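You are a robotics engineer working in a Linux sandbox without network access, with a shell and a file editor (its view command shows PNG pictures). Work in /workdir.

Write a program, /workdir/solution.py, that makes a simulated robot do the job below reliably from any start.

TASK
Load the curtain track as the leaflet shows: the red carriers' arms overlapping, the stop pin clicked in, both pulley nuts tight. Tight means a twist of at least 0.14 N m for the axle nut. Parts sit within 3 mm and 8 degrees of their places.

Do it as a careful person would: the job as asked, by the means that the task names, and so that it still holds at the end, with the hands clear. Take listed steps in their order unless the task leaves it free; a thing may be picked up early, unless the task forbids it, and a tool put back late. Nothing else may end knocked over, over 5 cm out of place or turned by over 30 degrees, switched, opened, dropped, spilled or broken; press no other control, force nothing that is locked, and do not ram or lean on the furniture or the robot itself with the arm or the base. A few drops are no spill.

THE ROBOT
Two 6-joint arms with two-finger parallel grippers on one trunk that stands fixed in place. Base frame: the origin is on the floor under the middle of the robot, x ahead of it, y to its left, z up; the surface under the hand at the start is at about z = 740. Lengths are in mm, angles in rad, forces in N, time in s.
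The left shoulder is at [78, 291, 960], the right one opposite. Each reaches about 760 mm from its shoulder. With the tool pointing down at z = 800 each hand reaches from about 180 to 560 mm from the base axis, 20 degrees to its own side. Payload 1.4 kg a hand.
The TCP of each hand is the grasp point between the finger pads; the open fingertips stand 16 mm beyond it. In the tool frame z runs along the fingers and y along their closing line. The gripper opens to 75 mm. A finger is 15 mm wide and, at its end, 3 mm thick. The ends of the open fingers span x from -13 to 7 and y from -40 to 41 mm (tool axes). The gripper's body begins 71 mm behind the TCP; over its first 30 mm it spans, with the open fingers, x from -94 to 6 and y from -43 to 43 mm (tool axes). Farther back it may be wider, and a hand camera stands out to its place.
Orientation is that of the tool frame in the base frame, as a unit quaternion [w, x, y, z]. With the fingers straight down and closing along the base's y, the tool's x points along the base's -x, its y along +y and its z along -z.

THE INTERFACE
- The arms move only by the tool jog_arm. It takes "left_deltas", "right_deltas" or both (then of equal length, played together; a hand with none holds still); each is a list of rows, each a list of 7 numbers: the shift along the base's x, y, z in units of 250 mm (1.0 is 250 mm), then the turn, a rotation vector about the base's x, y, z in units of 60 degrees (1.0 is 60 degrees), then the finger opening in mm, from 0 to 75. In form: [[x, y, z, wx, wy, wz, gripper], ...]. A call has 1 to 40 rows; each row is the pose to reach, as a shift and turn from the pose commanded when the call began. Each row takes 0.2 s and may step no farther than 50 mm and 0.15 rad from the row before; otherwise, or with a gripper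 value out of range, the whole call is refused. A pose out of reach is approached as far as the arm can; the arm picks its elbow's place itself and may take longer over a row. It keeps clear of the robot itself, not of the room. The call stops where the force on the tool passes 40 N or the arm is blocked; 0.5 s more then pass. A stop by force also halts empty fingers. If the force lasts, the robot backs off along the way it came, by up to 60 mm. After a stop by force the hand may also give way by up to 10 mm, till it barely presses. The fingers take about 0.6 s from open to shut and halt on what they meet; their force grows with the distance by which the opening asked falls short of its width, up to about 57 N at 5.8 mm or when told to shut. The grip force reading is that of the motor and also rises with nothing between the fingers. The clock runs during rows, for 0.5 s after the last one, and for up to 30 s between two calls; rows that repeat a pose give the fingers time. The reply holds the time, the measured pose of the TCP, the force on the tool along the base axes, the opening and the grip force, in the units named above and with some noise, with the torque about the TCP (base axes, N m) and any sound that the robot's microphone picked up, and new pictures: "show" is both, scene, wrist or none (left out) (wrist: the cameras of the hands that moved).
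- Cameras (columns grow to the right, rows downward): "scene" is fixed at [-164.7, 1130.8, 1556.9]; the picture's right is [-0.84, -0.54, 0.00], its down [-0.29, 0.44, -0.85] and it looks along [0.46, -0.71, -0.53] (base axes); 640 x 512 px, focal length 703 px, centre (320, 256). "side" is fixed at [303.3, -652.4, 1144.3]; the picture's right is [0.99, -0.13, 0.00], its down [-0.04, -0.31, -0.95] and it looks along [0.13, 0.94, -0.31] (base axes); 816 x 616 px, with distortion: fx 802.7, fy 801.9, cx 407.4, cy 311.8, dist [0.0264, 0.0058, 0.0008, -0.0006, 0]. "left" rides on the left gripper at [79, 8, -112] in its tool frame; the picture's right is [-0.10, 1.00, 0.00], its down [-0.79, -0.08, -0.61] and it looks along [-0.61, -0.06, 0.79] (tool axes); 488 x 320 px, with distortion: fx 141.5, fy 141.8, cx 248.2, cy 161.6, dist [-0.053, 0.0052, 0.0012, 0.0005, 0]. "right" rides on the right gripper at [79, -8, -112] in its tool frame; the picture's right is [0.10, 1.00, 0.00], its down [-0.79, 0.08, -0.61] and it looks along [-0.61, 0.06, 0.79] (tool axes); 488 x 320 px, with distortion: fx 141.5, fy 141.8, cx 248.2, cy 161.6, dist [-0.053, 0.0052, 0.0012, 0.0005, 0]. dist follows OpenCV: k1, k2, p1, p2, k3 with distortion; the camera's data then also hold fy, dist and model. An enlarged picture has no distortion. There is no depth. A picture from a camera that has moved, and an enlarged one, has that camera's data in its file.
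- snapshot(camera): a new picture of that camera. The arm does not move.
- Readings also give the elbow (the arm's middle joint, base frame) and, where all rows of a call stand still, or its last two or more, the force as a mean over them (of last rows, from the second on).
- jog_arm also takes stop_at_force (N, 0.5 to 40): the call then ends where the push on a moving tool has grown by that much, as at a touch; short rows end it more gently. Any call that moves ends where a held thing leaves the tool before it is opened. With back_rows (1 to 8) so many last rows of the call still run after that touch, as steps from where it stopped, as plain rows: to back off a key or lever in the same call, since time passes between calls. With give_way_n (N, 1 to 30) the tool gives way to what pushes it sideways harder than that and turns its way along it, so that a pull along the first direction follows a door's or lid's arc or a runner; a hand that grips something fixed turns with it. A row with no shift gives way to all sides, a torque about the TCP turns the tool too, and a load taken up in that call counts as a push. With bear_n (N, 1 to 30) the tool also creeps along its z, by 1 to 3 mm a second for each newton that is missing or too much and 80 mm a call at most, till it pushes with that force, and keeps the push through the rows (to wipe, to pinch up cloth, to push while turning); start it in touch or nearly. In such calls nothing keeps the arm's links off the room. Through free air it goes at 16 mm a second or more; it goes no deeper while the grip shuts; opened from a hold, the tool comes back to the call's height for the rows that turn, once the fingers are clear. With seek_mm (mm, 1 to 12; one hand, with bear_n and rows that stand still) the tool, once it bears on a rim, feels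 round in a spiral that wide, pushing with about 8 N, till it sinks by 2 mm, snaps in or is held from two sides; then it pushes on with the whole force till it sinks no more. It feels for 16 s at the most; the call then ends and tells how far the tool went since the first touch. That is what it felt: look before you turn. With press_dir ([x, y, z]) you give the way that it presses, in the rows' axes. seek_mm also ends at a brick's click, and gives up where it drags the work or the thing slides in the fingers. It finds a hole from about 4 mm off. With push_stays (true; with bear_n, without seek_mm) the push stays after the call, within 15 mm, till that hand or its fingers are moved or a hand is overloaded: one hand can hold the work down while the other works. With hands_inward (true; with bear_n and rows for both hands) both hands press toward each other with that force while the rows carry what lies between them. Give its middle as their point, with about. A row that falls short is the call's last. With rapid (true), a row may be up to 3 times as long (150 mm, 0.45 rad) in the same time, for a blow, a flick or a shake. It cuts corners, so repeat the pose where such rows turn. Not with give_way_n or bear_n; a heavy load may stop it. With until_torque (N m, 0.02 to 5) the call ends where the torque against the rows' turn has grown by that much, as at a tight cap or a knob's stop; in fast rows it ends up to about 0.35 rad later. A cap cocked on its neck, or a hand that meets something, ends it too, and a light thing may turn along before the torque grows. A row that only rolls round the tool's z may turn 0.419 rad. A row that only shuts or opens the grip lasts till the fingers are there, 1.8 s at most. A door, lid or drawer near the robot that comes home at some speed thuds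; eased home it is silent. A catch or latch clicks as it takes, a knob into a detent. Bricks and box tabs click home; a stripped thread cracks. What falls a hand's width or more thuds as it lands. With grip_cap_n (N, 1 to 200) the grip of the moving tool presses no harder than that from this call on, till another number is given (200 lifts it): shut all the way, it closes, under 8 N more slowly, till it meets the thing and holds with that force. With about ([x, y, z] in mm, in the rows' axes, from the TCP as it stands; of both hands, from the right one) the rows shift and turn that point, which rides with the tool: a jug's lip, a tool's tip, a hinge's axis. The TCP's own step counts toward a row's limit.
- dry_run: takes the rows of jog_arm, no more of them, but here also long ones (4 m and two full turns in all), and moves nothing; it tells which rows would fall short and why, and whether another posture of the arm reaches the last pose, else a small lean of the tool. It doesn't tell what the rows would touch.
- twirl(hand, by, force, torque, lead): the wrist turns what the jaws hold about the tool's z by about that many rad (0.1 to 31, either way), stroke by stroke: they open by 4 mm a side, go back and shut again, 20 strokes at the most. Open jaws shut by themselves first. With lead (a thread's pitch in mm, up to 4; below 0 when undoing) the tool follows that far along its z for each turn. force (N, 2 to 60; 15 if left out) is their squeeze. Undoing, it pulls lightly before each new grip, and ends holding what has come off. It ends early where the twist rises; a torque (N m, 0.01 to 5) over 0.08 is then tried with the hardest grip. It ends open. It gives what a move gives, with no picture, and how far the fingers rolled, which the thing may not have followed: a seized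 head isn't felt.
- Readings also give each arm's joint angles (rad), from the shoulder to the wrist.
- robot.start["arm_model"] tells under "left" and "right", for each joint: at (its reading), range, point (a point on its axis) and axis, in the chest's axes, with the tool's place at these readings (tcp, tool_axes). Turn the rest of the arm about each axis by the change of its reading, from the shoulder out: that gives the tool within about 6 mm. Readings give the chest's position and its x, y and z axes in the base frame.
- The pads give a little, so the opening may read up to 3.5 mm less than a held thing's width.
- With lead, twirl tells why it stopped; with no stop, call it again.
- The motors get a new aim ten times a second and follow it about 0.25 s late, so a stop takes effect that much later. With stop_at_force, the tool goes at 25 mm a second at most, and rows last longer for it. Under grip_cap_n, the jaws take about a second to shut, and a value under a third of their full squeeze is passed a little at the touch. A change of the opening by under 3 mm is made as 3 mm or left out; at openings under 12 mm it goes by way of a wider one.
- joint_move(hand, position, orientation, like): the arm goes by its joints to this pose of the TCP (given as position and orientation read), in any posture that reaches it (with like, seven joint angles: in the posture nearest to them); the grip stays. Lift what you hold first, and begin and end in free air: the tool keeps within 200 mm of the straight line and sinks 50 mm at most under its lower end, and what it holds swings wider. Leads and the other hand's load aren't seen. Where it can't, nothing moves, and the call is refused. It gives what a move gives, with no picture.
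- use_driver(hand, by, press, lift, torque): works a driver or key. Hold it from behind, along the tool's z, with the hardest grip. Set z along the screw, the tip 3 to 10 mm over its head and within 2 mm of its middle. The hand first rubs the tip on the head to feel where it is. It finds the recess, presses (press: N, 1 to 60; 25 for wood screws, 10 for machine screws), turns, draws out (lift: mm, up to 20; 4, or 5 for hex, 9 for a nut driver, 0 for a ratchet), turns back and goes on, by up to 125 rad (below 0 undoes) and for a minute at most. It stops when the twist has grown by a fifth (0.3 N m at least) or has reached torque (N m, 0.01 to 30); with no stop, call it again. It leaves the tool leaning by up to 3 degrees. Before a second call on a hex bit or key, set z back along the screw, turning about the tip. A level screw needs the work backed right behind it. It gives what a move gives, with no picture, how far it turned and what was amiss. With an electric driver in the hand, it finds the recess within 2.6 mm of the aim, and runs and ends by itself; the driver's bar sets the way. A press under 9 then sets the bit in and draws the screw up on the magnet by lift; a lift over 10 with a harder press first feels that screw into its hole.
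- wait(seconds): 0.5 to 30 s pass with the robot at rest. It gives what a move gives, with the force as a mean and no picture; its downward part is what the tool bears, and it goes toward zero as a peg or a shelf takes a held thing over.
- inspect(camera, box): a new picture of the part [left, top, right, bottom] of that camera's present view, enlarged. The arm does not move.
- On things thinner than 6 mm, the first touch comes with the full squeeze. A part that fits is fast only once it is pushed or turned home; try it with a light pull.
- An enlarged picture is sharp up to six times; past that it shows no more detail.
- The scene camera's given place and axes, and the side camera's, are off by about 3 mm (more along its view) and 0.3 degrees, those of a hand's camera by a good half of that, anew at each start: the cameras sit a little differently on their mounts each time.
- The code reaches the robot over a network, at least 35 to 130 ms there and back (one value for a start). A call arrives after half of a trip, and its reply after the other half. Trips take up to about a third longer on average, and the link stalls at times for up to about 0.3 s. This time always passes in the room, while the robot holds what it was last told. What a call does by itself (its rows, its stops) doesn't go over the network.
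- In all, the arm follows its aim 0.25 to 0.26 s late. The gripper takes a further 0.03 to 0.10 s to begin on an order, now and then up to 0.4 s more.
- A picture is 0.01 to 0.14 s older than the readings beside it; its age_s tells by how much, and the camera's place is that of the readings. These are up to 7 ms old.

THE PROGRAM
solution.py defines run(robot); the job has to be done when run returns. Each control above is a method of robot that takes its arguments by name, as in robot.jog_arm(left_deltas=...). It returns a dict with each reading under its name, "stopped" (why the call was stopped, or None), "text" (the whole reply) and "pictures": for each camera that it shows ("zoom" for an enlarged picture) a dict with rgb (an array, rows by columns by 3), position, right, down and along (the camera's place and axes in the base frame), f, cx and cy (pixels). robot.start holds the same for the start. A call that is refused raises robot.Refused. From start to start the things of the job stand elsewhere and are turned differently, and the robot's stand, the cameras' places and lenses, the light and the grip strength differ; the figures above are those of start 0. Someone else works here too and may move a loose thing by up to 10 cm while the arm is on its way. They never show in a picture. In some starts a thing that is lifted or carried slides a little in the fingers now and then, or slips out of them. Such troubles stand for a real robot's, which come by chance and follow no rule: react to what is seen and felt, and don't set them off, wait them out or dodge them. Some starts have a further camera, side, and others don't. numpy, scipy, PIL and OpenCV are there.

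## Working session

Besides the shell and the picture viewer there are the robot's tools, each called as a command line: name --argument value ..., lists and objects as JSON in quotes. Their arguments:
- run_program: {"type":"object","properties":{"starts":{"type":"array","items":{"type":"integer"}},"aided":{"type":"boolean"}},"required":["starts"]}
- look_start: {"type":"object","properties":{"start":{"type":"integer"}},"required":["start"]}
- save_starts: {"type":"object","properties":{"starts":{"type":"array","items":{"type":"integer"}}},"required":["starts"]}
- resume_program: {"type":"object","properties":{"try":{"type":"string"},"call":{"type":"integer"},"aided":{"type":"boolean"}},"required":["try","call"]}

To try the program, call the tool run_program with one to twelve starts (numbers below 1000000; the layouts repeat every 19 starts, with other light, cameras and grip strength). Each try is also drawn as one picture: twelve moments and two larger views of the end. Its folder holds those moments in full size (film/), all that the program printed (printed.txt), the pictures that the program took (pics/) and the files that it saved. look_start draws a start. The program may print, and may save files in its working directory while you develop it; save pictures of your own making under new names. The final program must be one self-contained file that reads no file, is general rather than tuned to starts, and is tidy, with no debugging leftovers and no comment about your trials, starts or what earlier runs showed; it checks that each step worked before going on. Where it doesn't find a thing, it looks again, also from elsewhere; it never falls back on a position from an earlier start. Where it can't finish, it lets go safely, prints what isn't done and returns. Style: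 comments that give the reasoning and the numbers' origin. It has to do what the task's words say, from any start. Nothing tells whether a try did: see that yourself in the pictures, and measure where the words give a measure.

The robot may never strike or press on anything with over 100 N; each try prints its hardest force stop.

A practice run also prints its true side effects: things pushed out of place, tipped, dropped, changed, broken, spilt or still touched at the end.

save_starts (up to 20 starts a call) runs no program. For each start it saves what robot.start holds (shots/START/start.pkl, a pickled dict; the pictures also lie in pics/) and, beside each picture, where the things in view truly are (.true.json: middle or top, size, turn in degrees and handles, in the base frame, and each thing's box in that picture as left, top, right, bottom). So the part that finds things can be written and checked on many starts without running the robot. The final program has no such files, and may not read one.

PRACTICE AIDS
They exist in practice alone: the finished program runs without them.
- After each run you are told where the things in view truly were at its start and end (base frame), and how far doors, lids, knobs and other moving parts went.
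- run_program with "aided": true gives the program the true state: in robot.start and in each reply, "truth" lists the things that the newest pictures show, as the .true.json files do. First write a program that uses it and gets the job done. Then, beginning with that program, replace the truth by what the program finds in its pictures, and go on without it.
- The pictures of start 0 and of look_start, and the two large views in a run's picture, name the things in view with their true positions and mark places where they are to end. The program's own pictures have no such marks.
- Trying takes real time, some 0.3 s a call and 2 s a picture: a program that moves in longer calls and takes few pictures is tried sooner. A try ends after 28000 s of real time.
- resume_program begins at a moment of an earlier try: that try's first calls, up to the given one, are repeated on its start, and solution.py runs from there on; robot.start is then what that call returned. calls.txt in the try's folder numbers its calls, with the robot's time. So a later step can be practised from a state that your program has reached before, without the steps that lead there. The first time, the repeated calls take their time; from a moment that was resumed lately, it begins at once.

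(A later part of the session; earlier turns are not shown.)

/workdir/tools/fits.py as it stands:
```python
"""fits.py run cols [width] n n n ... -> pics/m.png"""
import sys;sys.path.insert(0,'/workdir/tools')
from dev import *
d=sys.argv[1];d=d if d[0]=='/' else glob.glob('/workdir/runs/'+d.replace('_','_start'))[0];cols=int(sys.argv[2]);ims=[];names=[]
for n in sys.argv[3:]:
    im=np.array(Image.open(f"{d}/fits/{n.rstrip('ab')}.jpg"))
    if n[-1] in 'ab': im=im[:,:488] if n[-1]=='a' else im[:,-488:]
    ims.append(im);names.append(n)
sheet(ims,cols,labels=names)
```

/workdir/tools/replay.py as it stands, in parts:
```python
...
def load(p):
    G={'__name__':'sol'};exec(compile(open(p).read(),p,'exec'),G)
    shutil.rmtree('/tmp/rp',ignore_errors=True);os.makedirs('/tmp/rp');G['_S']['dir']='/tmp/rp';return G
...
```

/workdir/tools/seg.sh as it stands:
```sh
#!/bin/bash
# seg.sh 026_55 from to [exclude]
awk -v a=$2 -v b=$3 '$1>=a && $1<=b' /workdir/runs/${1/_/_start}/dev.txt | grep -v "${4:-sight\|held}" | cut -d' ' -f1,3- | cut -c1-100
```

```bash
cd /workdir && tools/seg.sh 026_49 783 812 "sight\|held\|  move\|aim" ; tools/seg.sh 026_49 988 1025 "sight\|held\|  move\|aim"; python - <<'E'
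import pickle,numpy as np
np.set_printoptions(precision=3,suppress=True,linewidth=150)
L=pickle.load(open('/workdir/runs/026_start55/log.pkl','rb'))
for i in list(range(1163,1190))+[1199,1204]:
    n,k,r=L[i]
    if n=='jog_arm': print(i,len(k['left_deltas']),np.delete(r['left_joint angles'],2),np.array(k['left_deltas'][-1][:3])*250)
print(L[0][2]['arm_model']['left']['range'],L[0][2]['chest position'])
E
python tools/fits.py 026_49 3 389 $(grep "^993 .*#" runs/026_start49/dev.txt | sed 's/.*#//' | head -1)a $(awk '$1>1010 && $3=="part"' runs/026_start49/dev.txt | sed 's/.*#//' | head -1)
```

```text
783   fingers 0 0.00 
784   fingers 8.00 8.00 
804 spot 7 [315.7 107.6 740.4] -3.82 2.00 0.22 
804 spot 7 [316.3 329.8 739.8] 1.91 1.88 0.22 
804 spot 7 [315.4 125.0 739.8] -0.28 1.75 0.16 
804 spot 7 [497.0 554.2 739.7] 0.43 1.62 0.86 
804 TAKE left nut [497.0 554.2 740.0] 0.43 6.00 16.00 6.00 
807 part [0.4 -0.4 -0.0 -0.0 0.0 3.4] 0.87 110 #397
811 part [-0.5 0.5 -0.2 -0.0 0.0 1.7] 0.83 161 #399
812   fingers 0 25.00 
988 STROKE [4.0 -1.0 7.0 5.0 10.0 10.0 17.0 25.0 22.0 39.0 19.0 16.0 10.0 24.0 33.0] 24.50 
989   fingers 38.00 37.50 
989 STEP axle nut 2 
989 TAKE left nut [361.9 381.7 740.0] 2.77 5.95 16.00 6.00 
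993 part [0.8 0.3 0.0 0.0 -0.0 0.0] 0.00 115 #443
993 FAILURE a nut is no longer where it was 
1014 spot 7 [373.3 289.9 739.7] 0.06 3.88 0.92 
1014 TAKE left nut [373.3 289.9 740.0] 0.06 5.96 16.00 6.00 
1017 part [0.1 -0.3 -0.2 -0.1 0.1 -1.2] 0.93 111 #451
1021 part [0.2 0.3 0.4 -0.1 -0.1 0.6] 0.91 166 #454
1024   fingers 0 25.00 
1163 1 [0.372 1.051 0.93  0.658 2.042 0.737] [ 1.464 -1.914  9.838]
1164 1 [0.372 1.038 0.969 0.611 2.046 0.74 ] [ -1.726   1.839 -11.739]
1165 1 [0.372 1.011 1.012 0.602 2.046 0.761] [ 0.083  0.059 12.161]
1166 1 [0.372 1.089 0.819 0.782 2.049 0.763] [ -4.643   2.778 -15.35 ]
1169 1 [0.37  1.096 0.819 0.768 2.042 0.747] [ 3.484 -3.53  -0.921]
1170 1 [0.37  1.089 0.853 0.721 2.046 0.749] [-0.665  1.968 -3.846]
1171 1 [0.372 1.061 0.906 0.688 2.04  0.737] [ 3.883 -3.053 21.162]
1172 1 [0.37  1.133 0.721 0.857 2.044 0.77 ] [ -6.571   3.117 -17.397]
1173 1 [0.372 1.134 0.757 0.791 2.047 0.757] [ 3.213  0.497 -1.814]
1174 1 [0.372 1.129 0.766 0.791 2.047 0.759] [ 1.592 -3.362 16.574]
1175 1 [0.372 1.112 0.785 0.792 2.047 0.785] [-0.186 -0.161  2.213]
1176 1 [0.37  1.103 0.822 0.754 2.042 0.749] [ -0.368   0.47  -10.998]
1179 1 [0.37  1.187 0.621 0.935 2.047 0.775] [-4.697  3.019 -6.338]
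1180 1 [0.367 1.203 0.597 0.932 2.042 0.756] [ 4.062 -2.119  1.024]
1181 1 [0.368 1.19  0.632 0.894 2.042 0.757] [ 1.478 -0.275  5.012]
1182 1 [0.368 1.173 0.663 0.885 2.037 0.773] [-0.095 -0.961 10.844]
1183 1 [0.37  1.152 0.712 0.834 2.037 0.757] [ -0.058   1.766 -11.549]
1184 1 [0.37  1.117 0.78  0.806 2.037 0.782] [-0.021 -1.015 11.769]
1185 1 [0.37  1.101 0.824 0.749 2.032 0.733] [ -0.893  -1.075 -12.415]
1186 1 [0.367 1.189 0.618 0.941 2.035 0.773] [-5.052  2.659 -4.274]
1189 4 [0.358 1.222 0.56  0.958 2.021 0.771] [ 2.528  2.855 -7.075]
1199 9 [0.291 1.037 0.894 0.681 1.641 0.12 ] [ -0.825 -10.101 -12.523]
1204 4 [0.295 1.033 0.899 0.679 1.644 0.124] [  1.77   -3.423 -27.902]
[[-2.58309, 3.01942], [-1.53589, 2.05949], [0.0, 0.0], [0.03491, 3.05433], [-1.53589, 1.53589], [0.03491, 3.10669], [-2.05949, 2.05949]] [-0.1, 0.2, 960.0]
```

View /workdir/pics/m.png

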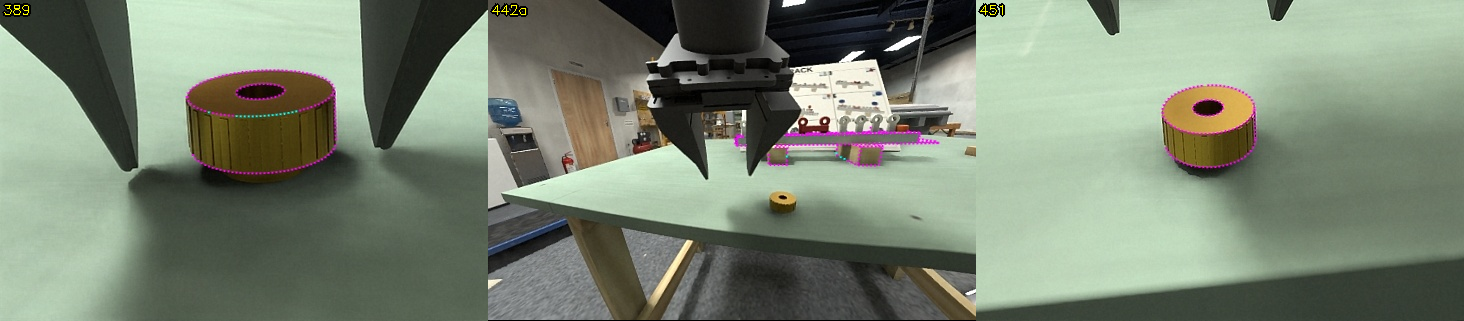

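```bash
cd /workdir && X="sight\|held\|aim"; tools/seg.sh 026_40 742 746 "$X"; tools/seg.sh 026_50 606 610 "$X"; tools/seg.sh 026_55 745 749 "$X"; tools/seg.sh 026_40 412 419 "$X"; tools/seg.sh 026_50 493 501 "$X"; tools/seg.sh 026_51 148 166 "$X"; tools/seg.sh 026_55 1104 1135 "sight\|held\|  fing\|  move"; python tools/fits.py 026_42 3 272a 274a 275a 357a 390a 400a; awk '$1>=558 && $1<=570' runs/026_start42/dev.txt | cut -c1-100
```

```text
743 AT [-0.1 17.1 59.4] [-0.2 -0.5] 54.50 
744   move 4 [3.3 0.4 9.3] [0.3 -1.4 0.6] 
746 AT [4.9 18.5 57.9] [-1.1 -0.4] 54.19 
746 FAILURE the pin did not pass the slot 
607 AT [1.0 17.9 61.9] [0.2 -0.4] 54.32 
608   move 5 [2.9 0.8 10.8] [-0.2 -0.4 0.4] 
610 AT [3.5 19.8 58.3] [-0.3 0.0] 54.39 
610 FAILURE the pin did not pass the slot 
746 AT [-0.4 16.7 62.1] [-0.2 0.2] 40.48 
747   move 5 [1.6 0.5 9.2] [-1.9 -1.0 1.4] 
749 AT [2.5 18.7 57.8] [-0.5 0.1] 40.22 
749 FAILURE the pin did not pass the slot 
412 AT [-0.4 -26.8 43.4] [0.3 0.2] -0.04 
413   move 3 [3.2 -0.9 1.7] [-0.2 -0.6 1.1] 
415 AT [3.2 -27.9 40.0] [0.1 -0.2] -0.36 
416   move 8 [1.7 -13.1 3.4] [0.0 -2.4 2.6] 
418 AT [1.5 -20.4 41.0] [0.3 2.0] -1.51 
419   move 3 [0.5 -0.5 -0.6] [-1.7 1.5 -0.8] 
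419 FAILURE the carrier caught on the track's mouth 
494 AT [-0.6 -19.9 45.3] [-0.2 -0.1] -0.43 
495   move 3 [1.8 -1.5 2.2] [-1.8 -0.1 -0.2] 
497 AT [2.3 -21.8 40.7] [-0.7 0.2] -0.33 
498   move 8 [2.6 -13.5 3.3] [1.4 -3.5 0.1] 
500 AT [3.4 -15.1 41.0] [-0.8 2.4] -1.46 
501   move 4 [1.6 1.5 0.3] [-1.9 2.2 1.1] 
501 FAILURE the glider caught on the track's mouth 
148   move 6 [0.9 -4.2 -1.2] [0.8 0.0 1.0] 
150 AT [1.2 173.9 40.6] [0.1 0.0] -0.28 
151   move 6 [0.5 -3.1 -1.0] [0.5 -0.6 1.3] 
152   move 6 [0.4 -3.8 -1.2] [-0.1 -0.5 1.9] 
154 AT [0.6 244.7 40.4] [-0.1 0.0] -0.29 
155   move 6 [2.3 -27.3 -0.5] [-4.7 -6.0 3.9] 
155 JAM 
157 AT [2.0 251.1 40.8] [0.2 1.5] -2.77 
158   move 5 [-0.1 0.7 -0.1] [1.0 0.4 0.1] 
160 AT [-0.1 250.3 41.2] [-0.0 -1.9] 0.88 
161   move 6 [2.4 -16.8 -0.2] [-2.1 -2.7 4.0] 
161 JAM 
163 AT [1.9 268.5 41.0] [0.1 1.2] -1.62 
164   move 4 [0.0 -0.1 -0.8] [-1.2 0.2 0.8] 
166 AT [0.5 264.6 40.9] [-0.0 -1.6] 0.51 
1104 STROKE [23.0] 25.00 
1107 part [-0.0 0.5 0.6 0.0 -0.3 0.0] 0.83 160 #442
1107 NUT [50.4 332.7 57.6] 57.61 
1109   aim 1 [0.8 1.4 -1.1] [1.9 -0.2 -0.2] 
1111 STROKE [] 0.00 
1113   aim 0 [-0.1 1.2 0.1] [-1.1 -0.1 0.0] 
1115 STROKE [] 0.00 
1117   aim 0 [-0.1 1.2 0.2] [-3.4 -0.6 -0.4] 
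1119 STROKE [] 0.00 
1121   aim 0 [-0.7 0.4 0.6] [-0.7 0.6 0.0] 
1123 STROKE [] 0.00 
1127   aim 2 [-1.0 -1.3 -1.7] [2.6 0.7 -0.5] 
1128 STROKE [] 25.00 
1131 part [1.8 -2.6 -0.4 0.0 0.8 -0.1] 0.81 115 #444
1131 NUT [52.2 330.4 55.5] 55.47 
1133   aim 1 [-0.4 1.9 0.3] [1.0 0.0 0.7] 
558 588s   move 6 [0.3 -0.1 -3.0] [0.7 -0.4 -0.7] 
560 588s sight left [-0.7 0.4 -0.2 -0.1 -0.1 -0.2] 0.73 734 #270
560 588s held [0.1 0.2 0.1 0.2 -0.1 0.1] 0.79 194 #271
560 588s AT [-76.8 -60.2 67.7] [0.1 0.3] 0.85 
561 591s   move 6 [-1.3 0.5 -0.2] [-2.2 1.7 0.5] 
563 591s sight left [0.8 -0.5 1.3 0.2 0.1 -0.0] 0.43 878 #272
563 591s sight left [0.8 -0.7 2.0 0.2 0.0 0.0] 0.76 394 #273
565 591s sight left [0.1 0.5 0.6 0.0 0.1 0.1] 0.18 895 #274
565 591s sight left [3.4 0.4 2.5 -0.1 0.4 0.2] 0.76 383 #275
565 591s held [0.0 -0.0 0.1 0.0 0.0 -0.1] 0.76 195 #276
565 591s AT [-2.0 -19.7 48.7] [0.1 -0.1] 0.41 
566 601s   move 2 [-0.7 -0.5 -1.0] [-2.7 1.9 -0.5] 
566 601s   aim 0 [-0.6 -0.5 -1.0] [-2.7 1.9 -0.5] 
568 601s sight left [-4.0 -0.6 -2.7 0.2 -0.5 -0.1] 0.73 867 #277
568 601s held [-0.0 -0.0 -0.0 -0.0 -0.0 0.0] 0.78 195 #278
568 601s AT [1.4 -21.3 48.6] [-0.6 0.2] 0.45 
569 603s   move 3 [-1.0 0.0 2.1] [-1.4 1.3 1.7] 
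```

View /workdir/pics/m.png

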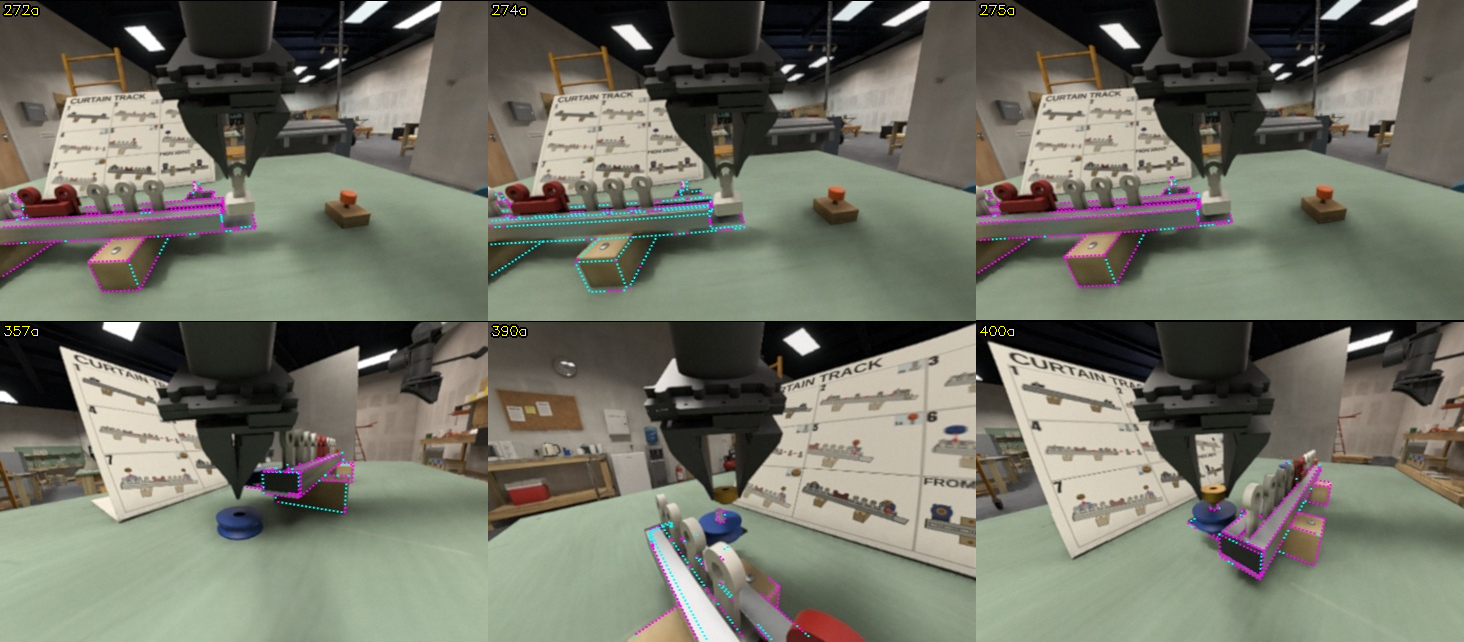

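```bash
cd /workdir && wc -l src/*.py && cat src/40_arm.py
```

```text
  218 src/10_geom.py
   92 src/20_shapes.py
  193 src/30_vision.py
   85 src/35_detect.py
  297 src/40_arm.py
  165 src/50_bench.py
  269 src/60_handling.py
  309 src/70_job.py
   12 src/90_run.py
 1640 total


# ---------------------------------------------------------------------------------------------
# An arm: its kinematics, where its hand truly is, and how to move it in spite of friction
# ---------------------------------------------------------------------------------------------

class Failure(Exception):
    """A step did not work."""


def tool(heading, lean):
    """The hand with its fingers closing level and their tips leaning out towards the heading."""
    return pose(turn=(0, 0, heading)) @ pose(turn=(0, np.pi - lean, 0))


class Chain:
    """The six joints as the arm's model tells them."""

    def __init__(self, model, chest):
        limits = np.array(model["range"], float)
        self.real = limits[:, 1] > limits[:, 0]  # one of the seven readings belongs to no joint
        self.low, self.high = limits[self.real].T
        self.low[2] = 0.24  # here the elbow is straight
        self.rest = np.array(model["at"], float)[self.real]
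        self.points = np.array(model["point"], float)[self.real] + chest
        self.axes = unit(np.array(model["axis"], float)[self.real])
        self.tool = pose(np.add(model["tcp"], chest), turn_of(np.array(model["tool_axes"], float).T))

    def frames(self, q):
        """The tool's pose, and a point and the direction of each joint's axis."""
        T, points, axes = np.eye(4), [], []
        for point, axis, angle in zip(self.points, self.axes, q - self.rest):
            points.append(apply(T, point))
            axes.append(T[:3, :3] @ axis)
            step = pose(turn=axis * angle)
            step[:3, 3] = point - step[:3, :3] @ point
            T = T @ step
        return T @ self.tool, np.array(points), np.array(axes)

    def pose(self, q):
        return self.frames(q)[0]

    def jacobian(self, q, point=(0, 0, 0)):
        T, points, axes = self.frames(q)
        return np.r_[np.cross(axes, apply(T, point) - points).T, axes.T]

    def solve(self, target, q):
        """The joint angles near q that give the target, and whether they do."""
        lever = np.array([1, 1, 1, 200, 200, 200])  # mm that a radian counts for
        for _ in range(40):
            T = self.pose(q)
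            miss = lever * np.r_[target[:3, 3] - T[:3, 3], turn_of(target @ inv(T))]
            if np.linalg.norm(miss) < 0.01:
                return q, True
            J = lever[:, None] * self.jacobian(q)
            step = np.linalg.solve(J.T @ J + 20 * np.eye(6), J.T @ miss)
            ahead = np.clip(q + step * min(1, 0.4 / abs(step).max()), self.low, self.high)
            if abs(ahead - q).max() < 1e-6:
                break
            q = ahead
        return q, False

    def weight_torques(self, q):
        """Roughly what each joint bears (N m): 1 kg at the elbow, 1.3 at the wrist, 0.8 in the hand."""
        T, points, axes = self.frames(q)
        masses = ((2, 1.0, points[2]), (4, 1.3, points[4]), (5, 0.8, points[5] + 55 * T[:3, 2]))
        return sum(kg * 9.81e-3 * (np.cross(at - points, (0, 0, -1)) * axes).sum(1) * (np.arange(6) <= last)
                   for last, kg, at in masses)


class Calibration:
    """A Kalman filter for what parts the true hand from the readings; the hand camera feeds it."""

    # Six numbers a row, with their spread (mm, rad) before anything has been seen.
    SPREAD = np.array([[8, 8, 3, 0.004, 0.004, 0.02],               # the arm's base against the table
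                       [0.03, 0.03, 0.03, 0.04, 0.04, 0.06],        # each joint's zero
                       [1e-4, 0.002, 0.003, 0.008, 0.008, 0.008],   # its sag for a N m
                       [0.003, 1e-4, 1e-4, 0.002, 0.002, 0.002],    # its play
                       [1, 1, 1, 0.003, 0.003, 0.003],              # the hand on the wrist
                       [0.0025, 0.002, 0.002, 0.003, 0.004, 0.004]])  # the rest, which changes with posture
    PIVOT = pose((550, 200, TABLE_Z))

    def __init__(self, chain):
        self.chain = chain
        self.state = np.zeros(36)
        self.covariance = np.diag(self.SPREAD.ravel() ** 2)

    @property
    def first_play(self):
        return max(-self.state[18], 0)

    def joint_errors(self, q, drag, state):
        _, zero, sag, play, _, rest = state.reshape(6, 6)
        torques = self.chain.weight_torques(q)
        # Weight presses a link to one end of its play; the first link bears none and trails its motor.
        ends = np.r_[drag, np.tanh(20 * torques[1:])]
        return zero + sag * torques + play * ends + rest

    def ends(self, state):
        return self.PIVOT @ from_six(state[:6]) @ inv(self.PIVOT), from_six(state[24:30])

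    def hand(self, q, drag, state=None):
        state = self.state if state is None else state
        base, wrist = self.ends(state)
        return base @ self.chain.pose(q + self.joint_errors(q, drag, state)) @ wrist

    def joints(self, hand, seed):
        base, wrist = self.ends(self.state)
        true, reached = self.chain.solve(inv(base) @ hand @ inv(wrist), seed)
        q = true
        for _ in range(2):
            q = true - self.joint_errors(q, 0, self.state)
        return q, reached

    def slopes(self, q, drag, T):
        """How a thing at T seems shifted and turned, in its own axes, for an error in each number."""
        seen_from = inv(T) @ self.hand(q, drag)
        nudges = 0.01 * self.SPREAD.ravel()
        return np.array([to_six(seen_from @ inv(self.hand(q, drag, self.state + nudge)) @ T)
                         for nudge in np.diag(nudges)]).T / nudges

    def learn(self, q, drag, T, doubt, fit):
        """Takes in that a thing believed at T (with this covariance) was seen as in the fit."""
        in_hand = inv(self.hand(q, drag)) @ fit.T
        before = self.state
        for _ in range(3):  # the first errors are too large for one linear step
            G = self.slopes(q, drag, T)
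            miss = to_six(inv(T) @ self.hand(q, drag) @ in_hand) + G @ (self.state - before)
            self.state = before + self.covariance @ G.T @ np.linalg.solve(G @ self.covariance @ G.T + doubt, miss)
        information = np.linalg.solve(np.eye(6) + fit.information @ doubt, fit.information)
        self.covariance = np.linalg.inv(np.linalg.inv(self.covariance) + G.T @ information @ G)
        return self.hand(q, drag) @ in_hand

    def distrust(self):
        """What was learned may be off by a centimetre, as after the links have bent under a load."""
        self.covariance = self.covariance + np.diag(np.r_[np.zeros(6), 0.2 * self.SPREAD[1], np.zeros(24)] ** 2)

    def forget(self, share):
        """After a move, the part of the error that no model tells is that much less known."""
        keep = np.r_[np.ones(30), np.full(6, np.sqrt(1 - share))]
        self.state = self.state * keep
        self.covariance = self.covariance * np.outer(keep, keep)
        self.covariance[30:, 30:] += max(share, 0.15) * np.diag(self.SPREAD[5] ** 2)


class Arm:
    # Measured by small moves and by pressing on the table: how far friction leaves each joint behind
    # its command (rad; turning backward, then forward), the scatter of that, and its stiffness (N m / rad).
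    FRICTION = np.array([[3.6, 18, 11, 8, 6, 8.5], [3.6, 14, 9, 6.5, 6.5, 7.5]]) * 1e-3
    SCATTER = np.array([2.5, 2, 5, 5, 2.3, 2.3]) * 1e-3
    STIFFNESS = np.array([80, 80, 80, 13, 13, 13])
    SPARE = np.array([0.1, 0.1, 0.25, 0.1, 0.1, 0.1])  # kept from the joints' ends, for corrections and pushes
    PLAY = 0.003

    def __init__(self, robot, side):
        self.robot, self.side = robot, side
        self.chain = Chain(robot.start["arm_model"][side], np.array(robot.start["chest position"], float))
        self.calibration = Calibration(self.chain)
        self.q = np.array(robot.start[side + "_joint angles"], float)[self.chain.real]
        self.drag, self.calibrated = 0.0, False
        self.read(robot.start)
        self.lens = View(robot.start["pictures"][side])
        self.mount = inv(self.reading) @ self.lens.T
        self.command, self.asked_opening = self.reading, 75.0

    def read(self, reply):
        w, *xyz = reply[self.side + "_orientation"]
        self.reading = pose(reply[self.side + "_position"], Rotation.from_quat([*xyz, w]).as_rotvec())
        self.force = np.array(reply[self.side + "_contact_force"], float)
        self.torque = np.array(reply[self.side + "_wrist_torque"], float)
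        self.opening = reply[self.side + "_opening"]
        # The pose is read far more finely than the joint angles, so they are worked out from it.
        q = self.chain.solve(self.reading, np.array(reply[self.side + "_joint angles"], float)[self.chain.real])[0]
        self.drag = np.clip(self.drag + (q[0] - self.q[0]) / self.PLAY, -1, 1)
        self.calibration.forget(min(1, 2 * abs(q - self.q).max()))
        self.q = q

    @property
    def hand(self):
        return self.calibration.hand(self.q, self.drag)

    def joints_for(self, hand, seed=None, spare=1.0):
        """The joint angles for a pose of the true hand; None if it is out of easy reach."""
        q, reached = self.calibration.joints(hand, self.q if seed is None else seed)
        room = np.minimum(q - self.chain.low, self.chain.high - q)
        return q if reached and (room > spare * self.SPARE).all() else None

    def nearest(self, hand):
        """A pose in free air, if need be turned about the fingertips till the arm reaches it."""
        outward = hand[:2, 3] - self.chain.points[0, :2]
        easy = pose(hand[:3, 3]) @ tool(np.arctan2(outward[1], outward[0]), 45 * DEG)
        choices = (between(hand, easy, share) for share in np.linspace(0, 1, 11))
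        return next((T for T in choices if self.joints_for(T, spare=0.3) is not None), hand)

    def way(self, A, B):
        """Waypoints from A to B: straight, or as the joints go where a straight way leaves the reach."""
        if all(self.joints_for(between(A, B, share), spare=0.1) is not None for share in np.linspace(0.1, 0.9, 9)):
            return [B]
        ends = [self.calibration.joints(T, self.q)[0] for T in (A, B)]
        return [self.calibration.hand(q, 0) for q in np.linspace(*ends, 7)[1:]]

    def synchronise(self):
        """Rows count from the commanded pose, which no reading tells; a joint move sets it outright."""
        x, y, z, w = Rotation.from_matrix(self.reading[:3, :3]).as_quat()
        self.command = self.reading
        self.read(self.robot.joint_move(hand=self.side, position=self.reading[:3, 3].tolist(),
                                        orientation=[float(v) for v in (w, x, y, z)]))

    def send(self, rows, openings=None, **options):
        """Commands these joint angles and openings, one row every 0.2 s."""
        plan = [(self.command, self.asked_opening)]
        for q, opening in zip(rows, np.broadcast_to(self.asked_opening if openings is None else openings, len(rows))):
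            A, B = plan[-1][0], self.chain.pose(q)
            step = to_six(inv(A) @ B)
            pieces = 1 + int(max(np.linalg.norm(step[:3]) / 49, np.linalg.norm(step[3:]) / 0.145))
            plan += [(between(A, B, (i + 1) / pieces), opening) for i in range(pieces)]
        for first in range(1, len(plan), 40):
            batch = plan[first:first + 40]
            deltas = [np.r_[(T[:3, 3] - self.command[:3, 3]) / 250, turn_of(T @ inv(self.command)) / (60 * DEG),
                            opening].tolist() for T, opening in batch]
            reply = self.robot.jog_arm(**{self.side + "_deltas": deltas}, **options)
            self.read(reply)
            self.command, self.asked_opening = batch[-1]
            if reply["stopped"]:
                self.command = self.reading
                raise Failure(f"the {self.side} arm was stopped: {reply['stopped']}")

    def rows_for(self, hands):
        """Joint angles for these poses in turn; the first motor has to run ahead by its play."""
        rows, q, drag, play = [], self.q, self.drag, self.calibration.first_play
        link = q[0] - play * drag
        for hand in hands:
            q = self.joints_for(hand, q, spare=0)
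            if q is None:
                raise Failure(f"the {self.side} arm cannot follow its path")
            if abs(q[0] - link) > 6e-4:
                drag, link = np.sign(q[0] - link), q[0]
            rows.append(np.r_[link + play * drag, q[1:]])
        return np.array(rows)

    def lead(self, way):
        """How far the commands have to run ahead of joints that turn these ways (-1 to 1)."""
        return way * np.where(way < 0, *self.FRICTION)

    def bearing(self, q, down):
        """What has to be added to the commands for the hand to bear down with this force (N)."""
        return -down * 1e-3 * self.chain.jacobian(q)[2] / self.STIFFNESS

    def move(self, *waypoints, speed=170.0, opening=None, down=0.0):
        """Goes straight from pose to pose, slowing at each, and ends about 2 mm from the last."""
        hands = []
        for A, B in zip([self.hand, *waypoints], waypoints):
            # A turn counts with a lever of 260 mm, which keeps a row at full speed under its 0.15 rad.
            length = max(np.linalg.norm(B[:3, 3] - A[:3, 3]), 260 * np.linalg.norm(turn_of(inv(A) @ B)))
            strides = np.r_[0.4, np.ones(int(length / (0.2 * speed) + 0.2)), 0.4]
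            hands += [between(A, B, share) for share in np.cumsum(strides) / strides.sum() if length > 0.01]
        rows = self.rows_for(hands or waypoints)
        leads = self.lead(np.tanh(np.diff(rows, axis=0, prepend=[self.q]) / 0.002))
        self.send([q + lead + self.bearing(q, down) for q, lead in zip(rows, leads)], opening)
        note("  move", len(rows), self.hand[:3, 3] - waypoints[-1][:3, 3], self.force)  # DEV

    def aim(self, hand, tolerance, point=(0, 0, 9), tries=8):
        """Nudges the hand towards a pose close by, until a point of it is within tolerance (x, y, z).

        A joint that is started sticks again at a chance place, so only those few are started whose
        help is worth their scatter.
        """
        scale = 1 / np.r_[tolerance, np.full(3, 2 * DEG)]
        boost = np.zeros(6)
        for _ in range(tries):
            miss = scale * np.r_[apply(hand, point) - apply(self.hand, point), turn_of(hand @ inv(self.hand))]
            if abs(miss[:3]).max() < 1:
                break
            J = scale[:, None] * self.chain.jacobian(self.q, point)
            choices = [used * np.linalg.lstsq(J * used, miss, rcond=1e-6)[0] for used in grid(*[(0, 1)] * 6)[1:]]
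            step = min(choices, key=lambda s: ((J @ s - miss) ** 2).sum() + ((J * self.SCATTER * (s != 0)) ** 2).sum())
            before, way = self.q, np.sign(step)
            self.send([before + step + self.lead(way) + way * boost])
            boost = np.where((self.q - before) * way < 0.4 * abs(step), boost + 0.002, 0)
        note("  aim", _, apply(self.hand, point) - apply(hand, point), self.force)  # DEV

    def fingers(self, opening, force=None):
        """Opens or shuts the fingers while the arm stays where it is, pushing on nothing."""
        cap = {"grip_cap_n": force} if force else {}
        # A row that moves only the fingers lasts till they are there; a grip gets time to build up.
        self.send([self.q] * (4 if force else 2), [self.asked_opening] + [opening] * (3 if force else 1), **cap)
        note("  fingers", opening, self.opening)  # DEV

    def picture(self, points=None, margin=8.0):
        """A view from the hand camera: the whole, or enlarged to show the points with a margin (px)."""
        self.lens.T = self.hand @ self.mount
        if points is None:
            view = View(self.robot.snapshot(camera=self.side)["pictures"][self.side])
        else:
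            view = enlarged(self.robot, self.side, self.lens, points, margin)
        view.T = self.lens.T
        return view
```

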